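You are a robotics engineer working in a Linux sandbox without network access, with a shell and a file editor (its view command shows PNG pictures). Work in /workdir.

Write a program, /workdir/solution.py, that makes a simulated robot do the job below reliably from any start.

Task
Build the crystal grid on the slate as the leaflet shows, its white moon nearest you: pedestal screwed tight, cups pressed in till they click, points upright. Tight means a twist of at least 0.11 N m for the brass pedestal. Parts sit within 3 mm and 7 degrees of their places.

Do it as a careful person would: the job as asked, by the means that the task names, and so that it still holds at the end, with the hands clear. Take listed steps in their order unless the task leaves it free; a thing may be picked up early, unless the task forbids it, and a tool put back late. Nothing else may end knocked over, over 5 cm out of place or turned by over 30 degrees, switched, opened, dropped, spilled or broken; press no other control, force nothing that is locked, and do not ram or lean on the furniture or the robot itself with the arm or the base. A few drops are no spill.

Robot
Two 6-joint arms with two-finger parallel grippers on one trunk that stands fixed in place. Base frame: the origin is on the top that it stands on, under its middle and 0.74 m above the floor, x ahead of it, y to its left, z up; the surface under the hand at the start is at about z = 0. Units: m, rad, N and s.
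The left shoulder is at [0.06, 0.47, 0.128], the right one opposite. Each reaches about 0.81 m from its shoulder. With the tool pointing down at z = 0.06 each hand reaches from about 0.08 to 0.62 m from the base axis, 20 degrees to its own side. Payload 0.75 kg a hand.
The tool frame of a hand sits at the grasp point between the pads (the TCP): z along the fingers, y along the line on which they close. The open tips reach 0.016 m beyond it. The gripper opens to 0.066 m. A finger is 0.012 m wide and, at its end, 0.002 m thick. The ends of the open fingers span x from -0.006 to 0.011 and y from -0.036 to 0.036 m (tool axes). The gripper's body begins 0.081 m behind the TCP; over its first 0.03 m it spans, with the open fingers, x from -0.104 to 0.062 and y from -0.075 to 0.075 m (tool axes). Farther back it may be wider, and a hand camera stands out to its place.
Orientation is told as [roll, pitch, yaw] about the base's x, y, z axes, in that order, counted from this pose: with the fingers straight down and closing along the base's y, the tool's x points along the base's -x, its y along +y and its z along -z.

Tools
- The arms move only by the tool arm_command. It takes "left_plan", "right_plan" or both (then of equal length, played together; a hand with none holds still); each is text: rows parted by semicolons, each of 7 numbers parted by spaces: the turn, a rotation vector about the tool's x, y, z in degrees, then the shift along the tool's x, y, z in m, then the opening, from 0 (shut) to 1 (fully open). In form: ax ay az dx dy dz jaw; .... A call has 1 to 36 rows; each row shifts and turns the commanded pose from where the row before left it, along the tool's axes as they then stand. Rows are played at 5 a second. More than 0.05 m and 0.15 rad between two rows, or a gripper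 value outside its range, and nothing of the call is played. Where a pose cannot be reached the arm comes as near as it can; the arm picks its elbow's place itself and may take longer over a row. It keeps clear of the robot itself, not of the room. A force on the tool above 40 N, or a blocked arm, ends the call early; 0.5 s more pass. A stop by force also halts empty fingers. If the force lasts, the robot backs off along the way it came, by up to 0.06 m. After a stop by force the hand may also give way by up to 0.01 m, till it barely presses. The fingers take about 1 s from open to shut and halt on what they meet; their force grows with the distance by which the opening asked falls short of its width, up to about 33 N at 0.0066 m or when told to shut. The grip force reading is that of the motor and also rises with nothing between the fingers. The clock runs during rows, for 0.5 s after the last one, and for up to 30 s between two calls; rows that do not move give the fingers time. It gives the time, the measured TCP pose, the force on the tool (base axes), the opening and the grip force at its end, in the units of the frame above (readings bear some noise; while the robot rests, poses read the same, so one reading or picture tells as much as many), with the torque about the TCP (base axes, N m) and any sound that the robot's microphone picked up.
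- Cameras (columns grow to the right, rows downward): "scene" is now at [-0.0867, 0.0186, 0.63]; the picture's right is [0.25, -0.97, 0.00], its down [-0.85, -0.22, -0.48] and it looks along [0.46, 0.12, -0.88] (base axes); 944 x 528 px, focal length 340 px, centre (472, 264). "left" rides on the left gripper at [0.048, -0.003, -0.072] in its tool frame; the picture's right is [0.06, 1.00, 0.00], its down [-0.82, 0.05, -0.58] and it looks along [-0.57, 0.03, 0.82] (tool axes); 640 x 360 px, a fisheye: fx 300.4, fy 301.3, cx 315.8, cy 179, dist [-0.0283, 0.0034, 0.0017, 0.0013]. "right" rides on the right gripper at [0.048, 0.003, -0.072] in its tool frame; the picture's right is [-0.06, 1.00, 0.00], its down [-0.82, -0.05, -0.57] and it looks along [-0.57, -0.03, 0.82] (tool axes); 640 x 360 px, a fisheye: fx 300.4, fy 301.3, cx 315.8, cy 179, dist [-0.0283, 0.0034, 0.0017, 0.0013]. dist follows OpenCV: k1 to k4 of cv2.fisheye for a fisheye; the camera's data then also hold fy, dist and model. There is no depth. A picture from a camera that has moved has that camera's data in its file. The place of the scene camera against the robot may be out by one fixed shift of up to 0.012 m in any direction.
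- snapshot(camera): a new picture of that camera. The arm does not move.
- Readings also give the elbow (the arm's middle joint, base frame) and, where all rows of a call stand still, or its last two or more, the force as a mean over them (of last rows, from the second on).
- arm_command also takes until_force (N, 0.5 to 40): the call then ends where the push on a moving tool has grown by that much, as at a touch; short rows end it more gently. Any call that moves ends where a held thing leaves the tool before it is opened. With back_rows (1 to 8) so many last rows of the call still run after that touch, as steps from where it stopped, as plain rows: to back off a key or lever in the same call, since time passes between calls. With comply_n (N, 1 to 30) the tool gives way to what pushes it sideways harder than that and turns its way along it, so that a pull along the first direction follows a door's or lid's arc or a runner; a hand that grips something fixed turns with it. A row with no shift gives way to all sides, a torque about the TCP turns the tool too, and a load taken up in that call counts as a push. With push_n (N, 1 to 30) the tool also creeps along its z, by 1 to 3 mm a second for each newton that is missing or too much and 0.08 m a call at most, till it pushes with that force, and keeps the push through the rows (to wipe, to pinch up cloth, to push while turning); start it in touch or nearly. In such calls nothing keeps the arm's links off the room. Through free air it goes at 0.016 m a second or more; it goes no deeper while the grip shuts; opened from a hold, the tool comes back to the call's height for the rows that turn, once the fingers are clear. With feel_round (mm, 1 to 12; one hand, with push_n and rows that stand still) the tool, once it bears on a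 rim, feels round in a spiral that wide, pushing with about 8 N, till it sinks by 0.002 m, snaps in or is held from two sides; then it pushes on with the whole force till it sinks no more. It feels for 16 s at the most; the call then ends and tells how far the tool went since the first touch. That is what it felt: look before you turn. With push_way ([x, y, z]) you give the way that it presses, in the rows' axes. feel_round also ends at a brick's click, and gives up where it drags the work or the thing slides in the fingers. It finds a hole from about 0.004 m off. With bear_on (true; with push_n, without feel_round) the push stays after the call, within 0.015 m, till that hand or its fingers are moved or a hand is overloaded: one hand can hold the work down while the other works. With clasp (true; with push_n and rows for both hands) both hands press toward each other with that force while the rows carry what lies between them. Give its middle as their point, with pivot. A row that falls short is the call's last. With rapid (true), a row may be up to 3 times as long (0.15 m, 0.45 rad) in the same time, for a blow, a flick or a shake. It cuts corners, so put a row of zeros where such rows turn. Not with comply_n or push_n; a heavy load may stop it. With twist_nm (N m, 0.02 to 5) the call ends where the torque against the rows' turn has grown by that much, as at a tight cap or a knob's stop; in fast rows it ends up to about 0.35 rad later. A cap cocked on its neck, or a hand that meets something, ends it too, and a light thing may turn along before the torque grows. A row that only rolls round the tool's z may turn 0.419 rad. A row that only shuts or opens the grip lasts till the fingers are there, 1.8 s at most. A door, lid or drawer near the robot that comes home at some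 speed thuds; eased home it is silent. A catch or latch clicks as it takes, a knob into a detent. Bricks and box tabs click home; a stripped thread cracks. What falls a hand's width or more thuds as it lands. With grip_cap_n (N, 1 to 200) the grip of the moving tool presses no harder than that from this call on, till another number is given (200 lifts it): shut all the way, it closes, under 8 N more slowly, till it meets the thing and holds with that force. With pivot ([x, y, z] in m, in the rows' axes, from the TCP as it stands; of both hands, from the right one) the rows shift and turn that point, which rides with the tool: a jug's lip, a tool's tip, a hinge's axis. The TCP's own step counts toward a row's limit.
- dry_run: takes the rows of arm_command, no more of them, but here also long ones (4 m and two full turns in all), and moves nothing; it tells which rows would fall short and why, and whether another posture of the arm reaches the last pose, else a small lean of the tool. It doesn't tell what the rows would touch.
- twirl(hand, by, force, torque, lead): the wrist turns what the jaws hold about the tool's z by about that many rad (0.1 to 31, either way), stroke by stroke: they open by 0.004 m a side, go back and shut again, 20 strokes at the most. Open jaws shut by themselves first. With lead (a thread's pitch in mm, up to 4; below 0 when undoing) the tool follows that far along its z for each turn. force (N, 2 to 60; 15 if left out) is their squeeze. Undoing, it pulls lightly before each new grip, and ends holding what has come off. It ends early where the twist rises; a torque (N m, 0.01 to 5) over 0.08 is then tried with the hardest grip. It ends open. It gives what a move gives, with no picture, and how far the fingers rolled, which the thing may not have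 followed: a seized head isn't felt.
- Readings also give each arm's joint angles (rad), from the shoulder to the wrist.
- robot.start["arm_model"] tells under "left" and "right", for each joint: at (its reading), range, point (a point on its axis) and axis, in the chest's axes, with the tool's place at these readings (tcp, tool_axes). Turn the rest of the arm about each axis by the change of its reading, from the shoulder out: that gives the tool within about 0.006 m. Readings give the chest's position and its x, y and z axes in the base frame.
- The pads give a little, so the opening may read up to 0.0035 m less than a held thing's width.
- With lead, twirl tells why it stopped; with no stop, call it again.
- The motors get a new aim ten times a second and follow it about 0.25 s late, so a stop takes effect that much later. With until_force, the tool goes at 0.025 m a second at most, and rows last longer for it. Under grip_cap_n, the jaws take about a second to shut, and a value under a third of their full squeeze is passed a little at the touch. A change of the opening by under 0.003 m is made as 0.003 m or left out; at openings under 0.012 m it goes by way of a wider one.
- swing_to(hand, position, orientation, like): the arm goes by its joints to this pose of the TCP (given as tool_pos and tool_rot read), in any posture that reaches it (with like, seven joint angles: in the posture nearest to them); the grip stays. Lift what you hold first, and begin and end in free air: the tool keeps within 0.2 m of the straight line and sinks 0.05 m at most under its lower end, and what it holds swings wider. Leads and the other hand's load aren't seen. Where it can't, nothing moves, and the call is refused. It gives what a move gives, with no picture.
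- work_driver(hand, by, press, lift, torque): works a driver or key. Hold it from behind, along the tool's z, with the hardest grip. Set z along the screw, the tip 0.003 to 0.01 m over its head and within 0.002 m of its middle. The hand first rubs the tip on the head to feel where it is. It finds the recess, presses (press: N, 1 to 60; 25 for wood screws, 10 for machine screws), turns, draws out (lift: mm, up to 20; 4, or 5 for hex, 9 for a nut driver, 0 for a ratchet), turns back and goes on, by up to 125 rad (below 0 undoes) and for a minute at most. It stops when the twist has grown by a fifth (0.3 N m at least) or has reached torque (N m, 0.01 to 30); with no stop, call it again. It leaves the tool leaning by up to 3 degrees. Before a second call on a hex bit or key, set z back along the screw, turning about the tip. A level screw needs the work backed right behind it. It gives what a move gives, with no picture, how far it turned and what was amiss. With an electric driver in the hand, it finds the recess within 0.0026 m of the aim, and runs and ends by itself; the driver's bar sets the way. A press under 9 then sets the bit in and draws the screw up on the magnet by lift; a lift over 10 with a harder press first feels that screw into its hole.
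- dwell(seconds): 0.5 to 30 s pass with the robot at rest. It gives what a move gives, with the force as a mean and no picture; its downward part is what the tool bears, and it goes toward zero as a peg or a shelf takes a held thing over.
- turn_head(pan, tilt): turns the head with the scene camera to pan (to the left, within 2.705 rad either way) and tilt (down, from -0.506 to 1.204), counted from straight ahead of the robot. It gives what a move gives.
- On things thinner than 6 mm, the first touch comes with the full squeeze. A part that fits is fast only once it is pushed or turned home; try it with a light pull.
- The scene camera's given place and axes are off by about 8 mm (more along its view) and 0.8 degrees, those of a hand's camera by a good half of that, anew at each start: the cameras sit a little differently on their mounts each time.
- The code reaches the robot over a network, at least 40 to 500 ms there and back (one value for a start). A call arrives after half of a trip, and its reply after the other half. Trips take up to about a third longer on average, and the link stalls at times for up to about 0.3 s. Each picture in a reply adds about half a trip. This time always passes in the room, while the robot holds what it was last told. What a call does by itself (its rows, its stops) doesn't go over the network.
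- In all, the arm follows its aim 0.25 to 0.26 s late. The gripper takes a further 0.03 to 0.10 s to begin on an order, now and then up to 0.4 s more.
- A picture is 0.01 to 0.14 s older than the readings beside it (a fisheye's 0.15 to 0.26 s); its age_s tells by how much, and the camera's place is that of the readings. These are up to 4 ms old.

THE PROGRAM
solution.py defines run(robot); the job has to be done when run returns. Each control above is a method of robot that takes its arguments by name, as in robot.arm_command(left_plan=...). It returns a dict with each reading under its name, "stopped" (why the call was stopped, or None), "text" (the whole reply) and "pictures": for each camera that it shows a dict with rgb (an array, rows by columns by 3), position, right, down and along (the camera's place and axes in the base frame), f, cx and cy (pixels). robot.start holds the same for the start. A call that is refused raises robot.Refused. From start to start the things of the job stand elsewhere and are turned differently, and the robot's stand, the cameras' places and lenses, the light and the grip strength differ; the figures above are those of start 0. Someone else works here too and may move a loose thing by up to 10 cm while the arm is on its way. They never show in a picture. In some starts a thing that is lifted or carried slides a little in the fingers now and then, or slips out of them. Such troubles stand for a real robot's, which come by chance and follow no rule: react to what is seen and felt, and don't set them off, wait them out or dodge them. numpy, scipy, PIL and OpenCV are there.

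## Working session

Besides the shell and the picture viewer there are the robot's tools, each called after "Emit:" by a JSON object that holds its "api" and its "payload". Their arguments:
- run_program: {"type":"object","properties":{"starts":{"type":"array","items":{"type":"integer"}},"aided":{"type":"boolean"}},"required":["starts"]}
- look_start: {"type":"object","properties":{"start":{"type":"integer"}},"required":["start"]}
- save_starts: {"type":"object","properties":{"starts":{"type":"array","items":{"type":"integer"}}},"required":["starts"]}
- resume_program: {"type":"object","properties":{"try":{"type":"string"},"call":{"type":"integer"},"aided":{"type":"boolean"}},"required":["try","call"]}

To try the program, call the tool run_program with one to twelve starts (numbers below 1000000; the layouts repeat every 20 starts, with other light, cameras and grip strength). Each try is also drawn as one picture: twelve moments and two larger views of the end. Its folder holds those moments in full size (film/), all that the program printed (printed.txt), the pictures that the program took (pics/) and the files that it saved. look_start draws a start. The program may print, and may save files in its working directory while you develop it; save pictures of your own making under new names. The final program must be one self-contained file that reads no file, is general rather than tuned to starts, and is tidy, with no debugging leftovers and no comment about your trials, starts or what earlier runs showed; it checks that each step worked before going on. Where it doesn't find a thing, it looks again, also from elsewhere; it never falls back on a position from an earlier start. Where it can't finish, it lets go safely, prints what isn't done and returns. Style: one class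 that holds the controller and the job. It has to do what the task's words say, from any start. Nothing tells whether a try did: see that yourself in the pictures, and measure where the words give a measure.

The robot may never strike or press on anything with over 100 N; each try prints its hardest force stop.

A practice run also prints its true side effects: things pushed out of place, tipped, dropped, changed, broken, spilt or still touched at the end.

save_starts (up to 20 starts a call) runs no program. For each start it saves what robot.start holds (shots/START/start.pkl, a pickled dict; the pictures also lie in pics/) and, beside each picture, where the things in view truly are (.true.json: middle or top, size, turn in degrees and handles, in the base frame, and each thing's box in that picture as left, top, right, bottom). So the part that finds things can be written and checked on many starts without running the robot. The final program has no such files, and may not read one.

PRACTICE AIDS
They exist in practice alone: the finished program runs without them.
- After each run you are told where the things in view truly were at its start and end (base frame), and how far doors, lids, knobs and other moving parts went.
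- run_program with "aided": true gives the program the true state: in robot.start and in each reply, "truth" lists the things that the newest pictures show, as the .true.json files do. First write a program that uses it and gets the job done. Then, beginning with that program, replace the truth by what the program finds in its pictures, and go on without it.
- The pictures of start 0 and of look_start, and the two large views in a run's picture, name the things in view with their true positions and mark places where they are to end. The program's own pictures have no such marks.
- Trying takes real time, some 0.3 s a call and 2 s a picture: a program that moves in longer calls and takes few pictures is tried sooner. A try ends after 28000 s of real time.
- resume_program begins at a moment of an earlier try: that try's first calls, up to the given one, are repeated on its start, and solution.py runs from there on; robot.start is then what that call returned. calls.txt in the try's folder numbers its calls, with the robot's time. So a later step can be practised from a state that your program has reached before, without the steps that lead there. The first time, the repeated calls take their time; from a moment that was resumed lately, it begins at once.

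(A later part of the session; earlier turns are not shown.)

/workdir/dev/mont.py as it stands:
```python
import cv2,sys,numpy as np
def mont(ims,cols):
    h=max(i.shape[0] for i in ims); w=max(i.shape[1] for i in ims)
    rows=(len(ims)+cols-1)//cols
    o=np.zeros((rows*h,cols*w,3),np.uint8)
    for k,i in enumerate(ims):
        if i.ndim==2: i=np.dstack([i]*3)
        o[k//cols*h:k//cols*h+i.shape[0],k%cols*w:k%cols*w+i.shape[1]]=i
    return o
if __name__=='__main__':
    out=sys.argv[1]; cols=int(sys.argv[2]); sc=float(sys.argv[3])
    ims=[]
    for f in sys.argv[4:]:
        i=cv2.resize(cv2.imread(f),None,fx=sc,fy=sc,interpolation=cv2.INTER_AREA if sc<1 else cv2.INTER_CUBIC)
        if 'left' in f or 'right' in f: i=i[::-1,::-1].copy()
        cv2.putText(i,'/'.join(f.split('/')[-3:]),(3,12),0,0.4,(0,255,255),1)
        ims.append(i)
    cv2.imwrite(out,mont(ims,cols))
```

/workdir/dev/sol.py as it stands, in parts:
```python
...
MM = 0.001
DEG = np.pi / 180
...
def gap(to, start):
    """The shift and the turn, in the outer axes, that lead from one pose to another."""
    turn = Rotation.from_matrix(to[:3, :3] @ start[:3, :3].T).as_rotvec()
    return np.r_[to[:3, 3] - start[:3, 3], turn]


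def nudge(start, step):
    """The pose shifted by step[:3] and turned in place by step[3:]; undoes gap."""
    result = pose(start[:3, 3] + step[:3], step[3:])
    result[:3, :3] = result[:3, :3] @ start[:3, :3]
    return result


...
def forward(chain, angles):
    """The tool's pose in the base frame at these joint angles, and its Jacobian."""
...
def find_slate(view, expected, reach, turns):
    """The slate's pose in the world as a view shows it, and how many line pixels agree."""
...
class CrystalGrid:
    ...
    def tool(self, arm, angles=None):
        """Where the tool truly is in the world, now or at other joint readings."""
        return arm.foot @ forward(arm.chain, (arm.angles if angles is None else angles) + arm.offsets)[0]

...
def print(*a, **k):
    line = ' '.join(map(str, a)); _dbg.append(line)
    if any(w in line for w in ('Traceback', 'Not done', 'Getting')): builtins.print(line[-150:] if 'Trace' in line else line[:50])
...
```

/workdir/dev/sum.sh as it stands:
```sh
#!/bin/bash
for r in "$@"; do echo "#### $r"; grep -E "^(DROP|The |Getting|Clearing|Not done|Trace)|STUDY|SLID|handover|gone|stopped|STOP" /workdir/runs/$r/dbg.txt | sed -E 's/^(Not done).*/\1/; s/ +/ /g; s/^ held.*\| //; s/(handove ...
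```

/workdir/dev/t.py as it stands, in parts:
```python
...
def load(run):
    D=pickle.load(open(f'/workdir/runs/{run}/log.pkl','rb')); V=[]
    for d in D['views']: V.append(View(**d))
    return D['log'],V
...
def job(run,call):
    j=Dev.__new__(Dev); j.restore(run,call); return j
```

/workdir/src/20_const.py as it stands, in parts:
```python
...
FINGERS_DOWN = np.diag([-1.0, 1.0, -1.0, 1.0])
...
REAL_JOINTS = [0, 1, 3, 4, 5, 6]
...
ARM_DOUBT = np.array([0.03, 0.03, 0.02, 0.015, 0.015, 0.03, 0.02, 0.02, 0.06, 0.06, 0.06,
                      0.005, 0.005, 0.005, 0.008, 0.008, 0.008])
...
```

Emit:
{"api": "run_program", "payload": {"starts": [5,6,7,8,9,10,11,12,13,14], "aided": true}}

```text
start 5: the program ran to its end; ended at 131 s after 66 calls; force stops 0; side effects: none; picture: runs/024_start5/film.png
truly, at the start (base frame, m): amethyst ball middle [0.323, -0.23, 0.036], turned 90.0 degrees; red stone ball middle [0.176, -0.265, 0.03], turned 90.0 degrees; milky quartz point middle [0.118, 0.34, 0.039], turned 98.0 degrees; orange stone ball middle [0.176, 0.265, 0.03], turned 90.0 degrees; pink calcite point middle [0.183, 0.34, 0.039], turned 115.0 degrees; yellow stone ball middle [0.108, -0.265, 0.03], turned 90.0 degrees; milky quartz point middle [0.248, 0.34, 0.039], turned 132.0 degrees; green stone ball middle [0.108, 0.265, 0.03], turned 90.0 degrees; pink calcite point middle [0.118, -0.34, 0.039], turned 149.0 degrees; teal stone ball middle [0.244, -0.265, 0.03], turned 90.0 degrees; milky quartz point middle [0.183, -0.34, 0.039], turned 166.0 degrees; blue stone ball middle [0.244, 0.265, 0.03], turned 90.0 degrees; pink calcite point middle [0.248, -0.34, 0.039], turned -177.0 degrees; brass pedestal middle [0.323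, 0.23, 0.037], turned 90.0 degrees; brass cup middle [0.118, 0.195, 0.025], turned 90.0 degrees; brass cup middle [0.178, 0.195, 0.025], turned 90.0 degrees
truly, at the end (base frame, m): amethyst ball middle [0.323, -0.23, 0.036], turned 90.0 degrees; red stone ball middle [0.176, -0.265, 0.03], turned 90.0 degrees; milky quartz point middle [0.118, 0.34, 0.039], turned 98.0 degrees; orange stone ball middle [0.176, 0.265, 0.03], turned 90.0 degrees; pink calcite point middle [0.183, 0.34, 0.039], turned 115.0 degrees; yellow stone ball middle [0.108, -0.265, 0.03], turned 90.0 degrees; milky quartz point middle [0.248, 0.34, 0.039], turned 132.0 degrees; green stone ball middle [0.108, 0.265, 0.03], turned 90.0 degrees; pink calcite point middle [0.118, -0.34, 0.039], turned 149.0 degrees; teal stone ball middle [0.244, -0.265, 0.03], turned 90.0 degrees; milky quartz point middle [0.183, -0.34, 0.039], turned 166.0 degrees; blue stone ball middle [0.244, 0.265, 0.03], turned 90.0 degrees; pink calcite point middle [0.248, -0.34, 0.039], turned -177.0 degrees; brass pedestal middle [0.323, 0.23, 0.037], turned 90.0 degrees; brass cup middle [0.118, 0.195, 0.025], turned 90.0 degrees; brass cup middle [0.178, 0.195, 0.025], turned 90.0 degrees
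Getting ready: the left hand does not see the slat
Getting ready: the left hand does not see the slat
Getting ready: the left hand does not see the slat
Not done: brass pedestal, brass cup, brass cup, br

start 6: the program ran to its end; ended at 306 s after 139 calls; force stops 0; side effects: none; picture: runs/024_start6/film.png
truly, at the start (base frame, m): amethyst ball middle [0.323, -0.23, 0.036], turned 90.0 degrees; red stone ball middle [0.176, -0.265, 0.03], turned 90.0 degrees; milky quartz point middle [0.118, 0.34, 0.039], turned 98.0 degrees; orange stone ball middle [0.176, 0.265, 0.03], turned 90.0 degrees; pink calcite point middle [0.183, 0.34, 0.039], turned 115.0 degrees; yellow stone ball middle [0.108, -0.265, 0.03], turned 90.0 degrees; milky quartz point middle [0.248, 0.34, 0.039], turned 132.0 degrees; green stone ball middle [0.108, 0.265, 0.03], turned 90.0 degrees; pink calcite point middle [0.118, -0.34, 0.039], turned 149.0 degrees; teal stone ball middle [0.244, -0.265, 0.03], turned 90.0 degrees; milky quartz point middle [0.183, -0.34, 0.039], turned 166.0 degrees; blue stone ball middle [0.244, 0.265, 0.03], turned 90.0 degrees; pink calcite point middle [0.248, -0.34, 0.039], turned -177.0 degrees; brass pedestal middle [0.323, 0.23, 0.037], turned 90.0 degrees; brass cup middle [0.118, 0.195, 0.025], turned 90.0 degrees; brass cup middle [0.178, 0.195, 0.025], turned 90.0 degrees
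truly, at the end (base frame, m): amethyst ball middle [0.323, -0.23, 0.036], turned 90.0 degrees; red stone ball middle [0.176, -0.265, 0.03], turned 90.0 degrees; milky quartz point middle [0.118, 0.34, 0.039], turned 98.0 degrees; orange stone ball middle [0.176, 0.265, 0.03], turned 90.0 degrees; pink calcite point middle [0.183, 0.34, 0.039], turned 115.0 degrees; yellow stone ball middle [0.108, -0.265, 0.03], turned 90.0 degrees; milky quartz point middle [0.248, 0.34, 0.039], turned 132.0 degrees; green stone ball middle [0.108, 0.265, 0.03], turned 90.0 degrees; pink calcite point middle [0.118, -0.34, 0.039], turned 149.0 degrees; teal stone ball middle [0.244, -0.265, 0.03], turned 90.0 degrees; milky quartz point middle [0.183, -0.34, 0.039], turned 166.0 degrees; blue stone ball middle [0.244, 0.265, 0.03], turned 90.0 degrees; pink calcite point middle [0.248, -0.34, 0.039], turned -177.0 degrees; brass pedestal middle [0.218, -0.001, 0.056], turned 107.0 degrees; brass cup middle [0.118, 0.195, 0.025], turned 90.0 degrees; brass cup middle [0.178, 0.195, 0.025], turned 90.0 degrees
Not done: brass pedestal, brass cup, brass cup, br

start 7: the program ran to its end; ended at 1351 s after 799 calls; force stops 0; side effects: none; picture: runs/024_start7/film.png
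truly, at the start (base frame, m): amethyst ball middle [0.323, -0.23, 0.036], turned 90.0 degrees; red stone ball middle [0.176, -0.265, 0.03], turned 90.0 degrees; milky quartz point middle [0.118, 0.34, 0.039], turned 98.0 degrees; orange stone ball middle [0.176, 0.265, 0.03], turned 90.0 degrees; pink calcite point middle [0.183, 0.34, 0.039], turned 115.0 degrees; yellow stone ball middle [0.108, -0.265, 0.03], turned 90.0 degrees; milky quartz point middle [0.248, 0.34, 0.039], turned 132.0 degrees; green stone ball middle [0.108, 0.265, 0.03], turned 90.0 degrees; pink calcite point middle [0.118, -0.34, 0.039], turned 149.0 degrees; teal stone ball middle [0.244, -0.265, 0.03], turned 90.0 degrees; milky quartz point middle [0.183, -0.34, 0.039], turned 166.0 degrees; blue stone ball middle [0.244, 0.265, 0.03], turned 90.0 degrees; pink calcite point middle [0.248, -0.34, 0.039], turned -177.0 degrees; brass pedestal middle [0.323, 0.23, 0.037], turned 90.0 degrees; brass cup middle [0.118, 0.195, 0.025], turned 90.0 degrees; brass cup middle [0.178, 0.195, 0.025], turned 90.0 degrees
truly, at the end (base frame, m): amethyst ball middle [0.218, -0.001, 0.097], turned 120.0 degrees; red stone ball middle [0.125, 0.053, 0.052], turned 120.0 degrees; milky quartz point middle [0.156, -0.001, 0.042], turned 150.0 degrees; orange stone ball middle [0.218, 0.107, 0.052], turned 90.0 degrees; pink calcite point middle [0.187, 0.053, 0.042], turned 30.0 degrees; yellow stone ball middle [0.312, 0.053, 0.052], turned 75.0 degrees; milky quartz point middle [0.249, 0.052, 0.042], turned 90.0 degrees; green stone ball middle [0.312, -0.055, 0.052], turned 105.0 degrees; pink calcite point middle [0.187, -0.055, 0.042], turned 150.0 degrees; teal stone ball middle [0.218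, -0.109, 0.052], turned 106.0 degrees; milky quartz point middle [0.249, -0.055, 0.042], turned 150.0 degrees; blue stone ball middle [0.125, -0.055, 0.052], turned 44.0 degrees; pink calcite point middle [0.28, -0.001, 0.042], turned -90.0 degrees; brass pedestal middle [0.218, -0.001, 0.053], turned 62.0 degrees; brass cup middle [0.125, 0.053, 0.028], turned 90.0 degrees; brass cup middle [0.218, 0.107, 0.028], turned 158.0 degrees

start 8: the program ran to its end; ended at 1196 s after 718 calls; force stops 0; side effects: none; picture: runs/024_start8/film.png
truly, at the start (base frame, m): amethyst ball middle [0.323, -0.23, 0.036], turned 90.0 degrees; red stone ball middle [0.176, -0.265, 0.03], turned 90.0 degrees; milky quartz point middle [0.118, 0.34, 0.039], turned 98.0 degrees; orange stone ball middle [0.176, 0.265, 0.03], turned 90.0 degrees; pink calcite point middle [0.183, 0.34, 0.039], turned 115.0 degrees; yellow stone ball middle [0.108, -0.265, 0.03], turned 90.0 degrees; milky quartz point middle [0.248, 0.34, 0.039], turned 132.0 degrees; green stone ball middle [0.108, 0.265, 0.03], turned 90.0 degrees; pink calcite point middle [0.118, -0.34, 0.039], turned 149.0 degrees; teal stone ball middle [0.244, -0.265, 0.03], turned 90.0 degrees; milky quartz point middle [0.183, -0.34, 0.039], turned 166.0 degrees; blue stone ball middle [0.244, 0.265, 0.03], turned 90.0 degrees; pink calcite point middle [0.248, -0.34, 0.039], turned -177.0 degrees; brass pedestal middle [0.323, 0.23, 0.037], turned 90.0 degrees; brass cup middle [0.118, 0.195, 0.025], turned 90.0 degrees; brass cup middle [0.178, 0.195, 0.025], turned 90.0 degrees
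truly, at the end (base frame, m): amethyst ball middle [0.218, -0.001, 0.097], turned 120.0 degrees; red stone ball middle [0.125, 0.053, 0.052], turned 120.0 degrees; milky quartz point middle [0.156, -0.001, 0.042], turned 30.0 degrees; orange stone ball middle [0.218, 0.107, 0.052], turned 74.0 degrees; pink calcite point middle [0.188, 0.052, 0.042], turned 90.0 degrees; yellow stone ball middle [0.312, 0.053, 0.052], turned 78.0 degrees; milky quartz point middle [0.249, 0.053, 0.042], turned 89.0 degrees; green stone ball middle [0.312, -0.055, 0.052], turned 103.0 degrees; pink calcite point middle [0.187, -0.055, 0.042], turned 150.0 degrees; teal stone ball middle [0.218, -0.109, 0.052], turned 97.0 degrees; milky quartz point middle [0.25, -0.054, 0.042], turned 150.0 degrees; blue stone ball middle [0.125, -0.055, 0.052], turned 44.0 degrees; pink calcite point middle [0.281, 0.0, 0.042], turned -150.0 degrees; brass pedestal middle [0.218, -0.001, 0.053], turned 65.0 degrees; brass cup middle [0.218, 0.107, 0.028], turned 105.0 degrees; brass cup middle [0.312, 0.053, 0.028], turned 81.0 degrees

start 9: the program ran to its end; ended at 1276 s after 687 calls; force stops 0; side effects: none; picture: runs/024_start9/film.png
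truly, at the start (base frame, m): amethyst ball middle [0.323, -0.23, 0.036], turned 90.0 degrees; red stone ball middle [0.176, -0.265, 0.03], turned 90.0 degrees; milky quartz point middle [0.118, 0.34, 0.039], turned 98.0 degrees; orange stone ball middle [0.176, 0.265, 0.03], turned 90.0 degrees; pink calcite point middle [0.183, 0.34, 0.039], turned 115.0 degrees; yellow stone ball middle [0.108, -0.265, 0.03], turned 90.0 degrees; milky quartz point middle [0.248, 0.34, 0.039], turned 132.0 degrees; green stone ball middle [0.108, 0.265, 0.03], turned 90.0 degrees; pink calcite point middle [0.118, -0.34, 0.039], turned 149.0 degrees; teal stone ball middle [0.244, -0.265, 0.03], turned 90.0 degrees; milky quartz point middle [0.183, -0.34, 0.039], turned 166.0 degrees; blue stone ball middle [0.244, 0.265, 0.03], turned 90.0 degrees; pink calcite point middle [0.248, -0.34, 0.039], turned -177.0 degrees; brass pedestal middle [0.323, 0.23, 0.037], turned 90.0 degrees; brass cup middle [0.118, 0.195, 0.025], turned 90.0 degrees; brass cup middle [0.178, 0.195, 0.025], turned 90.0 degrees
truly, at the end (base frame, m): amethyst ball middle [0.219, -0.002, 0.097], turned 70.0 degrees; red stone ball middle [0.125, 0.052, 0.052], turned 120.0 degrees; milky quartz point middle [0.157, -0.002, 0.042], turned 30.0 degrees; orange stone ball middle [0.219, 0.106, 0.052], turned 90.0 degrees; pink calcite point middle [0.188, 0.052, 0.042], turned 90.0 degrees; yellow stone ball middle [0.312, 0.052, 0.052], turned 75.0 degrees; milky quartz point middle [0.25, 0.052, 0.042], turned 89.0 degrees; green stone ball middle [0.312, -0.056, 0.052], turned 106.0 degrees; pink calcite point middle [0.187, -0.056, 0.042], turned 150.0 degrees; teal stone ball middle [0.218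, -0.11, 0.052], turned 106.0 degrees; milky quartz point middle [0.25, -0.055, 0.042], turned 150.0 degrees; blue stone ball middle [0.125, -0.056, 0.052], turned 45.0 degrees; pink calcite point middle [0.28, -0.002, 0.042], turned 90.0 degrees; brass pedestal middle [0.219, -0.002, 0.053], turned 75.0 degrees; brass cup middle [0.125, 0.052, 0.028], turned 90.0 degrees; brass cup middle [0.219, 0.106, 0.028], turned 90.0 degrees

start 10: the program ran to its end; ended at 1566 s after 915 calls; force stops 0; side effects: none; picture: runs/024_start10/film.png
truly, at the start (base frame, m): amethyst ball middle [0.323, -0.23, 0.036], turned 90.0 degrees; red stone ball middle [0.176, -0.265, 0.03], turned 90.0 degrees; milky quartz point middle [0.118, 0.34, 0.039], turned 98.0 degrees; orange stone ball middle [0.176, 0.265, 0.03], turned 90.0 degrees; pink calcite point middle [0.183, 0.34, 0.039], turned 115.0 degrees; yellow stone ball middle [0.108, -0.265, 0.03], turned 90.0 degrees; milky quartz point middle [0.248, 0.34, 0.039], turned 132.0 degrees; green stone ball middle [0.108, 0.265, 0.03], turned 90.0 degrees; pink calcite point middle [0.118, -0.34, 0.039], turned 149.0 degrees; teal stone ball middle [0.244, -0.265, 0.03], turned 90.0 degrees; milky quartz point middle [0.183, -0.34, 0.039], turned 166.0 degrees; blue stone ball middle [0.244, 0.265, 0.03], turned 90.0 degrees; pink calcite point middle [0.248, -0.34, 0.039], turned -177.0 degrees; brass pedestal middle [0.323, 0.23, 0.037], turned 90.0 degrees; brass cup middle [0.118, 0.195, 0.025], turned 90.0 degrees; brass cup middle [0.178, 0.195, 0.025], turned 90.0 degrees
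truly, at the end (base frame, m): amethyst ball middle [0.218, -0.001, 0.097], turned 33.0 degrees; red stone ball middle [0.125, 0.053, 0.052], turned 120.0 degrees; milky quartz point middle [0.156, 0.0, 0.042], turned 30.0 degrees; orange stone ball middle [0.218, 0.107, 0.052], turned 90.0 degrees; pink calcite point middle [0.187, 0.053, 0.042], turned 90.0 degrees; yellow stone ball middle [0.312, 0.053, 0.052], turned 76.0 degrees; milky quartz point middle [0.25, 0.053, 0.042], turned 90.0 degrees; green stone ball middle [0.312, -0.055, 0.052], turned 106.0 degrees; pink calcite point middle [0.188, -0.054, 0.042], turned 150.0 degrees; teal stone ball middle [0.218, -0.109, 0.052], turned 106.0 degrees; milky quartz point middle [0.249, -0.054, 0.042], turned -90.0 degrees; blue stone ball middle [0.125, -0.055, 0.052], turned 47.0 degrees; pink calcite point middle [0.28, -0.001, 0.042], turned -150.0 degrees; brass pedestal middle [0.218, -0.001, 0.053], turned -84.0 degrees; brass cup middle [0.125, 0.053, 0.028], turned 90.0 degrees; brass cup middle [0.218, 0.107, 0.028], turned 91.0 degrees

start 11: the program ran to its end; ended at 1709 s after 898 calls; force stops 0; side effects: none; picture: runs/024_start11/film.png
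truly, at the start (base frame, m): amethyst ball middle [0.323, -0.23, 0.036], turned 90.0 degrees; red stone ball middle [0.176, -0.265, 0.03], turned 90.0 degrees; milky quartz point middle [0.118, 0.34, 0.039], turned 98.0 degrees; orange stone ball middle [0.176, 0.265, 0.03], turned 90.0 degrees; pink calcite point middle [0.183, 0.34, 0.039], turned 115.0 degrees; yellow stone ball middle [0.108, -0.265, 0.03], turned 90.0 degrees; milky quartz point middle [0.248, 0.34, 0.039], turned 132.0 degrees; green stone ball middle [0.108, 0.265, 0.03], turned 90.0 degrees; pink calcite point middle [0.118, -0.34, 0.039], turned 149.0 degrees; teal stone ball middle [0.244, -0.265, 0.03], turned 90.0 degrees; milky quartz point middle [0.183, -0.34, 0.039], turned 166.0 degrees; blue stone ball middle [0.244, 0.265, 0.03], turned 90.0 degrees; pink calcite point middle [0.248, -0.34, 0.039], turned -177.0 degrees; brass pedestal middle [0.323, 0.23, 0.037], turned 90.0 degrees; brass cup middle [0.118, 0.195, 0.025], turned 90.0 degrees; brass cup middle [0.178, 0.195, 0.025], turned 90.0 degrees
truly, at the end (base frame, m): amethyst ball middle [0.218, -0.001, 0.097], turned 119.0 degrees; red stone ball middle [0.125, 0.053, 0.052], turned 105.0 degrees; milky quartz point middle [0.156, -0.001, 0.042], turned -30.0 degrees; orange stone ball middle [0.218, 0.107, 0.052], turned 90.0 degrees; pink calcite point middle [0.187, 0.054, 0.042], turned 90.0 degrees; yellow stone ball middle [0.312, 0.053, 0.052], turned 79.0 degrees; milky quartz point middle [0.249, 0.053, 0.042], turned 150.0 degrees; green stone ball middle [0.312, -0.055, 0.052], turned 93.0 degrees; pink calcite point middle [0.187, -0.054, 0.042], turned -90.0 degrees; teal stone ball middle [0.218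, -0.109, 0.052], turned 106.0 degrees; milky quartz point middle [0.249, -0.054, 0.042], turned -90.0 degrees; blue stone ball middle [0.125, -0.055, 0.052], turned 44.0 degrees; pink calcite point middle [0.28, -0.001, 0.042], turned -150.0 degrees; brass pedestal middle [0.218, -0.001, 0.053], turned 60.0 degrees; brass cup middle [0.125, 0.053, 0.028], turned 75.0 degrees; brass cup middle [0.218, 0.107, 0.028], turned 76.0 degrees

start 12: the program ran to its end; ended at 1063 s after 707 calls; force stops 0; side effects: none; picture: runs/024_start12/film.png
truly, at the start (base frame, m): amethyst ball middle [0.323, -0.23, 0.036], turned 90.0 degrees; red stone ball middle [0.176, -0.265, 0.03], turned 90.0 degrees; milky quartz point middle [0.118, 0.34, 0.039], turned 98.0 degrees; orange stone ball middle [0.176, 0.265, 0.03], turned 90.0 degrees; pink calcite point middle [0.183, 0.34, 0.039], turned 115.0 degrees; yellow stone ball middle [0.108, -0.265, 0.03], turned 90.0 degrees; milky quartz point middle [0.248, 0.34, 0.039], turned 132.0 degrees; green stone ball middle [0.108, 0.265, 0.03], turned 90.0 degrees; pink calcite point middle [0.118, -0.34, 0.039], turned 149.0 degrees; teal stone ball middle [0.244, -0.265, 0.03], turned 90.0 degrees; milky quartz point middle [0.183, -0.34, 0.039], turned 166.0 degrees; blue stone ball middle [0.244, 0.265, 0.03], turned 90.0 degrees; pink calcite point middle [0.248, -0.34, 0.039], turned -177.0 degrees; brass pedestal middle [0.323, 0.23, 0.037], turned 90.0 degrees; brass cup middle [0.118, 0.195, 0.025], turned 90.0 degrees; brass cup middle [0.178, 0.195, 0.025], turned 90.0 degrees
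truly, at the end (base frame, m): amethyst ball middle [0.218, 0.0, 0.097], turned 120.0 degrees; red stone ball middle [0.125, 0.054, 0.052], turned 120.0 degrees; milky quartz point middle [0.156, -0.001, 0.042], turned 30.0 degrees; orange stone ball middle [0.218, 0.108, 0.052], turned -49.0 degrees; pink calcite point middle [0.187, 0.054, 0.042], turned 90.0 degrees; yellow stone ball middle [0.312, 0.054, 0.052], turned 72.0 degrees; milky quartz point middle [0.249, 0.053, 0.042], turned 90.0 degrees; green stone ball middle [0.312, -0.054, 0.052], turned 105.0 degrees; pink calcite point middle [0.187, -0.054, 0.042], turned 150.0 degrees; teal stone ball middle [0.218, -0.108, 0.052], turned 105.0 degrees; milky quartz point middle [0.25, -0.054, 0.042], turned -150.0 degrees; blue stone ball middle [0.125, -0.054, 0.052], turned 60.0 degrees; pink calcite point middle [0.281, 0.0, 0.042], turned -150.0 degrees; brass pedestal middle [0.218, 0.0, 0.053], turned 60.0 degrees; brass cup middle [0.218, 0.108, 0.028], turned 59.0 degrees; brass cup middle [0.312, 0.054, 0.028], turned 76.0 degrees

start 13: the program ran to its end; ended at 1543 s after 767 calls; force stops 0; side effects: none; picture: runs/024_start13/film.png
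truly, at the start (base frame, m): amethyst ball middle [0.323, -0.23, 0.036], turned 90.0 degrees; red stone ball middle [0.176, -0.265, 0.03], turned 90.0 degrees; milky quartz point middle [0.118, 0.34, 0.039], turned 98.0 degrees; orange stone ball middle [0.176, 0.265, 0.03], turned 90.0 degrees; pink calcite point middle [0.183, 0.34, 0.039], turned 115.0 degrees; yellow stone ball middle [0.108, -0.265, 0.03], turned 90.0 degrees; milky quartz point middle [0.248, 0.34, 0.039], turned 132.0 degrees; green stone ball middle [0.108, 0.265, 0.03], turned 90.0 degrees; pink calcite point middle [0.118, -0.34, 0.039], turned 149.0 degrees; teal stone ball middle [0.244, -0.265, 0.03], turned 90.0 degrees; milky quartz point middle [0.183, -0.34, 0.039], turned 166.0 degrees; blue stone ball middle [0.244, 0.265, 0.03], turned 90.0 degrees; pink calcite point middle [0.248, -0.34, 0.039], turned -177.0 degrees; brass pedestal middle [0.323, 0.23, 0.037], turned 90.0 degrees; brass cup middle [0.118, 0.195, 0.025], turned 90.0 degrees; brass cup middle [0.178, 0.195, 0.025], turned 90.0 degrees
truly, at the end (base frame, m): amethyst ball middle [0.323, -0.23, 0.036], turned 90.0 degrees; red stone ball middle [0.176, -0.265, 0.03], turned 90.0 degrees; milky quartz point middle [0.101, 0.304, 0.019], turned -104.0 degrees; orange stone ball middle [0.176, 0.265, 0.03], turned 90.0 degrees; pink calcite point middle [0.187, 0.052, 0.042], turned 90.0 degrees; yellow stone ball middle [0.108, -0.265, 0.03], turned 90.0 degrees; milky quartz point middle [0.249, 0.053, 0.042], turned 90.0 degrees; green stone ball middle [0.108, 0.265, 0.03], turned 90.0 degrees; pink calcite point middle [0.187, -0.054, 0.042], turned 150.0 degrees; teal stone ball middle [0.244, -0.265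, 0.03], turned 90.0 degrees; milky quartz point middle [0.249, -0.055, 0.042], turned 150.0 degrees; blue stone ball middle [0.244, 0.265, 0.03], turned 90.0 degrees; pink calcite point middle [0.28, 0.0, 0.042], turned -150.0 degrees; brass pedestal middle [0.218, -0.001, 0.053], turned 0.0 degrees; brass cup middle [0.125, 0.053, 0.028], turned 74.0 degrees; brass cup middle [0.218, 0.107, 0.028], turned 105.0 degrees
Not done: white point, yellow ball, orange ball, r

start 14: the program ran to its end; ended at 1296 s after 745 calls; force stops 0; side effects: none; picture: runs/024_start14/film.png
truly, at the start (base frame, m): amethyst ball middle [0.323, -0.23, 0.036], turned 90.0 degrees; red stone ball middle [0.176, -0.265, 0.03], turned 90.0 degrees; milky quartz point middle [0.118, 0.34, 0.039], turned 98.0 degrees; orange stone ball middle [0.176, 0.265, 0.03], turned 90.0 degrees; pink calcite point middle [0.183, 0.34, 0.039], turned 115.0 degrees; yellow stone ball middle [0.108, -0.265, 0.03], turned 90.0 degrees; milky quartz point middle [0.248, 0.34, 0.039], turned 132.0 degrees; green stone ball middle [0.108, 0.265, 0.03], turned 90.0 degrees; pink calcite point middle [0.118, -0.34, 0.039], turned 149.0 degrees; teal stone ball middle [0.244, -0.265, 0.03], turned 90.0 degrees; milky quartz point middle [0.183, -0.34, 0.039], turned 166.0 degrees; blue stone ball middle [0.244, 0.265, 0.03], turned 90.0 degrees; pink calcite point middle [0.248, -0.34, 0.039], turned -177.0 degrees; brass pedestal middle [0.323, 0.23, 0.037], turned 90.0 degrees; brass cup middle [0.118, 0.195, 0.025], turned 90.0 degrees; brass cup middle [0.178, 0.195, 0.025], turned 90.0 degrees
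truly, at the end (base frame, m): amethyst ball middle [0.218, -0.001, 0.097], turned 119.0 degrees; red stone ball middle [0.125, 0.053, 0.052], turned 120.0 degrees; milky quartz point middle [0.156, -0.001, 0.042], turned 30.0 degrees; orange stone ball middle [0.219, 0.107, 0.052], turned 90.0 degrees; pink calcite point middle [0.188, 0.052, 0.042], turned 90.0 degrees; yellow stone ball middle [0.312, 0.053, 0.052], turned 75.0 degrees; milky quartz point middle [0.25, 0.052, 0.042], turned 90.0 degrees; green stone ball middle [0.312, -0.055, 0.052], turned 105.0 degrees; pink calcite point middle [0.188, -0.055, 0.042], turned 150.0 degrees; teal stone ball middle [0.218, -0.109, 0.052], turned 107.0 degrees; milky quartz point middle [0.25, -0.054, 0.042], turned -30.0 degrees; blue stone ball middle [0.125, -0.055, 0.052], turned 45.0 degrees; pink calcite point middle [0.28, -0.002, 0.042], turned -150.0 degrees; brass pedestal middle [0.218, -0.001, 0.053], turned -156.0 degrees; brass cup middle [0.219, 0.107, 0.028], turned 106.0 degrees; brass cup middle [0.312, 0.053, 0.028], turned 90.0 degrees
```

```bash
cd /workdir; head -22 runs/024_start5/dbg.txt; for s in 6 7 8 9 10 11 12 13 14; do dev/sum.sh 024_start$s | grep -vE "slipped out|^DROP|STUDY.*tilt [0-3] 0.[5-9]" | sed 's/brass //; s/handover cost/ho/' | cut -c1-75| head -34; done
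```

```text
1652 [210.6 -10.1  17.9]
leaflet [ 193.1 -256.   -26.8] [325.4 208.  246.9]
left 1271 [ 4.3  1.2  1.3  1.6 -1.3 -0.6] 0
left 3248 [ 5.4 -5.7 -6.1 -2.9  0.2 -0.8] 54
left 3797 [ -2.9  11.3 -12.7  -1.5   1.8   0.1] 1518
left 3823 [-0.6 11.  -9.6 -0.2 -1.   1. ] 3327
left 3122 [-6.1 -0.2 -0.9  0.6  2.  -0.6] 3327
left 3115 [ 1.  -5.9 -7.  -2.4 -1.8  0.8] 3327
left 1334 [-10.8  -4.   -8.9  -1.    0.   -1.1] 3327
left 1466 [-10.5  -3.6 -15.3  -1.1  -1.9   0.1] 3327
Getting ready: the left hand does not see the slate clearly.
1691 [210.7 -10.1  17.7]
leaflet [ 193.1 -256.   -26.8] [325.4 208.  246.9]
left 1338 [ 4.3  1.3  1.1  1.6 -1.4 -0.7] 0
left 3229 [ 5.4 -5.7 -6.3 -2.9  0.3 -0.8] 53
left 3794 [ -3.4  11.8 -12.2  -1.5   1.7   0.2] 1515
left 3870 [-0.1 11.1 -9.7 -0.2 -1.1  1. ] 3463
left 3159 [-5.5 -0.5 -0.7  0.6  1.9 -0.6] 3463
left 3105 [ 0.9 -6.1 -7.  -2.5 -1.6  0.9] 3463
left 1314 [-10.3  -3.9  -9.4  -1.   -0.   -1.1] 3463
left 1401 [-10.5  -3.6 -15.3  -1.3  -1.7   0.1] 3463
Getting ready: the left hand does not see the slate clearly.
#### 024_start6
 STUDY pedestal [64.7 92.6 -0.6] tilt 105 0.31 0.47
The pedestal: it has moved.
 STUDY pedestal [ 76.2 125.6 -3.7] tilt 140 0.41 0.65
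The pedestal: the fingers missed it.
 gone pedestal
 STUDY pedestal [58.3 94.4 15. ] tilt 87 0.53 0.49
 ho 0.18 pitch 102 7
      7 The pedestal: the right arm does not reach there.
      2 Clearing the right hand: the right arm does not reach there.
Not done
#### 024_start7
 [257] arm_command ['stopped in row 7 (left hand): the held thing left the 
 STUDY cup [-13.7 157.9 -4.4] tilt 88 0.58 0.75
 ho 7.52 pitch 90 7
 STUDY pink point [ -3.1 240.8 4.2] tilt 70 0.72 0.99
 ho 0.55 pitch 83 0
 STUDY pink point [126. -97.9 -5.9] tilt 90 0.67 0.94
 ho 0.07 pitch 90 0
 ho 0.24 pitch 90 0
 STUDY white point [-97.1 227.9 -7.1] tilt 90 0.77 0.82
 [566] arm_command ['stopped in row 12 (left hand): the held thing left the
 STUDY white point [ 14.5 225.1 -4.9] tilt 88 0.80 0.95
 [586] arm_command ['stopped in row 5 (left hand): the held thing left the 
The white point: stopped in row 5 (left hand): the held thing left the tool
 STUDY white point [116.7 280.2 -6. ] tilt 90 0.74 0.91
 ho 0.49 pitch 96 7
#### 024_start8
 [216] arm_command ['stopped in row 6 (left hand): the held thing left the 
#### 024_start9
 STUDY pedestal [142.1 197.5 46.7] tilt 47 0.14 -0.18
The pedestal: it is not where it was seen.
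 STUDY pink point [ 63.1 -157.9 -6.1] tilt 91 0.67 0.99
 ho 0.18 pitch 96 7
[ 1.2 0.3 10.1 -0.9 6.9 -0. ] 0.49 w 19.0 SLID
#### 024_start10
 STUDY pedestal [56.6 81. 14.9] tilt 86 0.54 0.54
 ho 0.10 pitch 91 0
[ -2.4 0.5 1.3 -0.1 -13. -0. ] 0.41 w 32.4 SLID
      4 The pedestal: it does not go into its seat.
The pedestal: it needs a new grip.
The pedestal: the right arm does not reach there.
The pedestal: the right arm does not reach there.
 STUDY cup [ 64.1 150.8 -4.2] tilt 89 0.54 0.71
 ho 6.20 pitch 89 7
 ho 6.38 pitch 89 7
 ho 8.73 pitch 89 0
 ho 8.80 pitch 89 0
      4 The cup: the right hand does not get there.
The cup: it needs a new grip.
 STUDY cup [-113.5 -128.4 -5.4] tilt 90 0.52 0.81
 ho 4.67 pitch 90 0
 STUDY white point [ 0.3 -242.1 2.3] tilt 71 0.69 0.69
 ho 0.04 pitch 96 0
 STUDY purple amethyst [180. -52. -21.8] tilt 0 0.43 0.55
The purple amethyst: the right hand does not get there.
[-3. 0. 6. 0. 0.1 0. ] 0.70 w 42.5 SLID
#### 024_start11
 STUDY cup [85.8 73.5 13. ] tilt 15 0.64 0.82
[ 2.6 0. 2.5 0.2 14.3 0. ] 0.59 w 22.4 SLID
 STUDY pink point [ -93. -145. -5.7] tilt 91 0.67 0.97
 ho 0.15 pitch 90 0
 STUDY white point [-50.8 141.9 -6.5] tilt 89 0.71 0.80
The white point: it needs a new grip.
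 STUDY white point [100.7 308.4 -6.1] tilt 91 0.66 0.98
 ho 0.16 pitch 101 0
 STUDY white point [ 54.4 -174.5 -6.8] tilt 90 0.69 0.92
 ho 0.05 pitch 88 0
#### 024_start12
 [290] arm_command ['stopped in row 3 (left hand): the held thing left the 
 STUDY white point [ -19.4 -418.5 -15.7] tilt 88 0.66 0.76
 ho 0.06 pitch 94 0
[-3.5 0.2 10.8 -0.1 -0.2 0. ] 0.52 w 19.1 SLID
#### 024_start13
 STUDY pedestal [16.4 39.2 11.7] tilt 78 0.54 0.59
 ho 0.17 pitch 90 0
 STUDY pedestal [-15.4 -33.6 14.6] tilt 89 0.54 0.77
 ho 0.13 pitch 96 0
The pedestal: the right arm does not reach there.
[-0.6 0. 4. -0.1 -0.7 0. ] 0.56 w 22.1 SLID
 STUDY white point [-116.5 304.7 -6.3] tilt 89 0.77 0.69
 [663] arm_command ['stops so far: 1', "stopped in row 29 (left hand): the 
The white point: stopped in row 29 (left hand): the arm was blocked (arm ne
 STUDY white point [-116.4 304.8 -6.8] tilt 90 0.81 0.66
The white point: the left arm fell short.
 STUDY white point [-116.4 304.4 -6.7] tilt 90 0.79 0.65
The white point: the left arm fell short.
 STUDY white point [-116.4 304.5 -6.4] tilt 90 0.80 0.65
The white point: the left arm fell short.
 STUDY white point [-116.4 304.6 -6. ] tilt 90 0.81 0.65
The white point: the left arm fell short.
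 STUDY white point [-116.3 304.6 -6.6] tilt 90 0.81 0.66
The white point: the left arm fell short.
 STUDY white point [-116.5 304.4 -6.2] tilt 90 0.81 0.66
The white point: the left arm fell short.
 STUDY white point [-116.4 304.5 -6.5] tilt 90 0.80 0.69
The white point: the left arm fell short.
 STUDY white point [-116.4 304.6 -6.3] tilt 90 0.79 0.68
The white point: the left arm fell short.
Not done
#### 024_start14
 STUDY pedestal [32.8 36.4 14.7] tilt 89 0.45 0.52
 ho 0.10 pitch 91 0
[ -3.4 0.5 -1.1 0.1 -15.9 0. ] 0.49 w 32.2 SLID
The pedestal: the right arm does not reach there.
 STUDY white point [ 9.8 -219.7 4.5] tilt 63 0.67 0.57
```

```bash
cd /workdir && for r in runs/024_start* runs/019_start*; do echo $r $(grep -E "^(left|right) " $r/dbg.txt | head -16 | awk '{print $NF}'); done; head -18 runs/014_start5/dbg.txt | cut -c1-150; cd dev; cat > f14.py <<'E'
from t import *
from scipy.optimize import least_squares
for run in ('024_start5','024_start6'):
    L,V=load(run); j=job(run,5); arm=j.arms['left']; S=[]
    print(V[1].focal,V[1].centre,np.array(V[1].bend)*1e3, arm.given_mount[:3,3]/MM)
    for v in V[1:9]:
        k=job(run,v.call); q=k.arms['left'].angles
        s,n=find_slate(v,np.eye(4),0.06,np.arange(-2,3)*3*DEG); S.append((q,inv(s)@v.pose))
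        print(q*10,(np.array(k.readings['left_joint angles'])[REAL_JOINTS]-q)*1e3,gap(inv(j.tool(arm,q))@S[-1][1]@inv(arm.mount),np.eye(4))*U)
E
python3 f14.py
```

```text
runs/024_start10 0 7 13 15 23 27 29 34 2 4 10 16 18 24 33 40
runs/024_start11 1 2 5 10 21 29 35 39 1 3 4 16 20 23 32 36
runs/024_start12 1 3 4 5 10 20 24 32 1 3 5 13 20 26 34 39
runs/024_start13 1 3 4 12 15 24 30 38 3 4 10 16 23 29 35 38
runs/024_start14 4 14 16 19 23 28 46 57 1 5 6 10 12 16 21 24
runs/024_start5 0 54 1518 3327 3327 3327 3327 3327 0 53 1515 3463 3463 3463 3463 3463
runs/024_start6 2 3 6 8 14 19 23 33 1 3 6 14 15 21 32 34
runs/024_start7 0 2 5 18 21 29 34 56 1 4 5 8 10 13 25 27
runs/024_start8 1 5 9 14 21 26 33 37 1 3 5 10 14 18 23 28
runs/024_start9 1 3 4 19 30 38 46 48 3 6 9 15 17 18 27 36
runs/019_start1 0 3 5 7 14 16 21 45 1 2 2 4 7 11 28 28
runs/019_start2 1 2 6 8 14 15 27 31 0 3 4 6 11 12 18 22
runs/019_start3 5 6 20 25 32 37 40 51 2 4 11 18 21 24 34 35
runs/019_start4 1 3 7 10 15 24 28 33 1 1 5 19 31 39 45 49
1699 [[ 1.   0.   0.   0.2]
 [-0.   1.   0.  -0. ]
 [-0.  -0.   1.   0. ]
 [ 0.   0.   0.   1. ]]
left 1588 [ 4.6 -6.3 -3.5 -1.2 -2.1 -0.9] 1
left 1586 [ 6.4  2.3 -2.6  0.2 -0.  -0.3] 6
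left 3626 [ 0.   1.  -0.9 -0.2  0.   0.1] 13
left 3229 [ 0.3  0.1 -0.  -0.1 -0.2  0.1] 19
left 3972 [-1.   0.1  0.3 -0.3 -0.   0. ] 32
left 4065 [-0.2 -0.4 -0.  -0.   0.   0.1] 36
left 3382 [-0.3 -0.4 -0.4 -0.   0.  -0. ] 45
left 3184 [ 0.  -0.1 -0.2  0.1  0.1  0. ] 52
[ -0.9  -9.2  -2.1  -1.1   7.8  -6.3  -3.6 -10.6  10.1  45.8  22.4   9.   -0.2  -6.5  -2.    5.2  -0.4] [0.2 0.3 1.2 2.  1.  0.7 2.2 1.4 0.6 1.5 7.9 0
Traceback (most recent call last):
  File "solution.py", line 820, in run
    try: experiment(job)
         ~~~~~~~~~~^^^^^
  File "solution.py", line 826, in experiment
[300.4 301.3] [317.1 179.8] [-28.3   3.4   1.7   1.3] [ 47.8  -2.9 -71.6]
[11.7  4.9 12.9  0.8 16.7 -3.4] [ 0.2  1.8 -1.6 -1.4  0.1 -1.7] [ 0.4 -2.4  4.2  1.5 -1.6  0. ]
[14.5  2.5 17.2 -2.4  9.2  8.4] [-1.1  0.3  0.   0.9  0.6 -2.8] [ 7.8 -3.6 -7.  -0.8  2.2 -1.5]
[13.1  5.4 11.9  1.  13.2 17.5] [-0.   0.3 -0.   0.4 -1.   1.2] [14.8 -1.7 -8.4 -2.2  0.9 -1. ]
[11.   6.9  9.3  2.3 16.7 10.7] [ 0.8  0.5 -0.8  0.7  0.5 -0.1] [14.5 -4.5 -9.5 -1.6  2.1 -0.6]
[14.2  5.  13.5 -2.4 15.1 15.4] [ 0.4 -0.  -1.  -0.5  0.1 -0.8] [ 11.3  -2.2 -11.7  -1.8   1.2  -1. ]
[10.5  3.  15.4  2.  11.3 -9.5] [-1.3  1.8 -2.   0.1 -0.2 -1.1] [ 2.1 -2.4 -6.1  2.2  0.7 -1.1]
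[13.3 -1.3 19.3 -1.8 14.4  3.4] [-1.3  0.1  0.2 -1.   0.6  0.7] [ 8.  -2.2 -9.8  0.2  2.3 -1.2]
[ 8.1 -1.1 18.5  0.6 13.  -9.3] [-0.5 -1.7  0.3 -0.1 -0.8 -1.1] [ 2.6 -3.1 -6.9  2.1  0.8 -1.1]
[300.4 301.3] [317.1 179.8] [-28.3   3.4   1.7   1.3] [ 47.3  -2.8 -72. ]
[11.1  4.2 13.9  0.6 16.4 -4. ] [-0.1 -0.3  1.1  0.8 -0.1 -0.8] [23.4 10.8  3.2  3.2 -1.2 -0. ]
[14.4  2.3 17.6 -2.6  8.9  8.5] [-0.5 -0.5  2.9 -0.9 -3.5 -0.6] [ 9.6 25.9 -0.6  1.4  1.9 -2.2]
[13.   5.1 12.6  0.9 12.5 17.7] [ 0.4 -0.2  1.7 -1.3 -0.1  0.6] [-18.1  12.7  -4.7  -0.1   3.2  -1.2]
[11.   6.8  9.9  2.1 16.1 11. ] [-0.4 -1.1  2.1 -1.2 -1.4 -1.4] [-8.2 21.2 -4.4  2.   3.2 -0.1]
[14.1  5.2 13.  -2.4 15.5 15.3] [-0.1 -1.2  1.   0.3 -0.3 -0.5] [-8.1 21.2 10.4  0.2  3.8 -0.4]
[10.6  3.  15.7  1.8 11.2 -9.3] [ 0.5 -1.8  1.6 -1.6 -0.7 -0.6] [26.6  3.6 -6.7  1.2 -2.  -1.6]
[13.3 -1.1 19.5 -1.9 14.3  3.6] [ 0.1  0.   1.2  1.  -1.8  0.7] [18.7 16.7  7.5  3.1  1.4 -0.8]
[ 8.6 -1.2 19.2  0.1 12.7 -8.6] [ 0.2 -0.1  2.  -1.  -0.2  1.1] [24.8  5.2 -0.   1.7 -2.  -1.4]
```

```bash
cd /workdir/dev; cat > f15.py <<'E'
from t import *
from scipy.optimize import least_squares
run='024_start5'
L,V=load(run); j=job(run,5); arm=j.arms['left']; S=[]; foot=arm.foot
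for v in V[1:9]:
    q=job(run,v.call).arms['left'].angles
    s,n=find_slate(v,np.eye(4),0.06,np.arange(-2,3)*3*DEG); S.append((q,inv(s)@v.pose))
def res(x):
    arm.foot=nudge(np.eye(4),x[:6])@foot; arm.offsets=np.r_[0,x[6:11]]; arm.mount=nudge(arm.given_mount,x[11:])
    return np.array([gap(c@inv(arm.mount),j.tool(arm,q)) for q,c in S])
for k in (1,10):
    r=least_squares(lambda x:np.r_[x/ARM_DOUBT/k,(res(x)/np.repeat([0.15*MM,0.05*DEG],3)).ravel()],np.zeros(17))
    print(2*r.cost,r.x*1e3); print(res(r.x)*U)
for n in ('left','right'):
  for run in ('024_start5','024_start6'):
    c=job(run,5).arms[n].chain; print(c.angles*10,c.axes[3:].ravel()*100,gap(c.tool@FINGERS_DOWN,np.eye(4))*U, gap(forward(c,np.array([1,0,1.5,0,1.5,0]))[0]@FINGERS_DOWN,np.eye(4))*U)
E
python3 f15.py
```

```text
12797.674698892317 [-4.4 -6.8 -3.6  5.1 22.3  6.7 -5.  -5.6  6.7 25.1  8.7  8.4  1.2 -5.8 -8.4 -3.3 -0.4]
[[ -0.7  -0.9 -12.7  -2.4  -0.   -0.1]
 [  0.1   0.8   0.2   0.5   0.2   0.1]
 [  0.   -1.2   2.    0.1  -0.   -0. ]
 [ -0.7  -1.8   3.9   0.3   0.2  -0.2]
 [  1.   -0.8   1.6   0.   -0.4   0.3]
 [ -0.6   1.1   2.3   1.    0.3  -0.3]
 [  0.7   2.1   0.6   0.6  -0.    0.5]
 [  0.1   0.8   2.1   0.7   0.3  -0. ]]
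12789.395172052156 [-4.4 -6.8 -3.8  5.4 22.5  6.7 -5.4 -5.7  6.6 25.2  9.9  8.4  1.3 -5.8 -8.4 -3.4  0.8]
[[ -0.7  -0.9 -12.7  -2.4  -0.   -0.1]
 [  0.1   0.8   0.2   0.5   0.2   0.1]
 [  0.1  -1.2   2.    0.1  -0.   -0. ]
 [ -0.7  -1.8   3.9   0.3   0.2  -0.2]
 [  1.   -0.8   1.6   0.   -0.4   0.3]
 [ -0.6   1.1   2.3   1.    0.3  -0.3]
 [  0.7   2.1   0.6   0.6  -0.    0.5]
 [  0.1   0.8   2.1   0.7   0.3  -0. ]]
[ 9.5  5.4  8.2  0.  18.1  9.5] [-56.7  79.6 -21.3  81.5  58.   -0.1   1.4  -1.8 100. ] [346.2  67.8 219.3   1.    0.8  -0.3] [269.3 144.3 251.6  -4.1  -7.5 -57.2]
[ 9.5  5.4  8.1  0.  18.1  9.5] [-56.5  79.6 -21.6  81.6  57.9  -0.1   1.4  -1.9 100. ] [346.1  66.8 218.9   1.1   0.8  -0.3] [269.1 144.6 251.3  -4.1  -7.5 -57.1]
[ 5.7  0.1 15.8 -0.  15.7  5.6] [  84.4   53.6   -2.1  -53.6   84.4   -0.    -1.6   -1.1 -100. ] [ 363.2 -277.8  221.5   -0.6    0.9    0.2] [ 269.4 -144.3  251.6    4.1   -7.5   57.1]
[ 2.8  0.8 15.  -0.  15.9  2.8] [  96.1   27.8   -0.5  -27.8   96.1   -0.3   -1.8   -0.8 -100. ] [ 424.5 -365.   221.    -0.5    1.     0.1] [ 269.1 -144.   251.3    4.1   -7.5   57.2]
```

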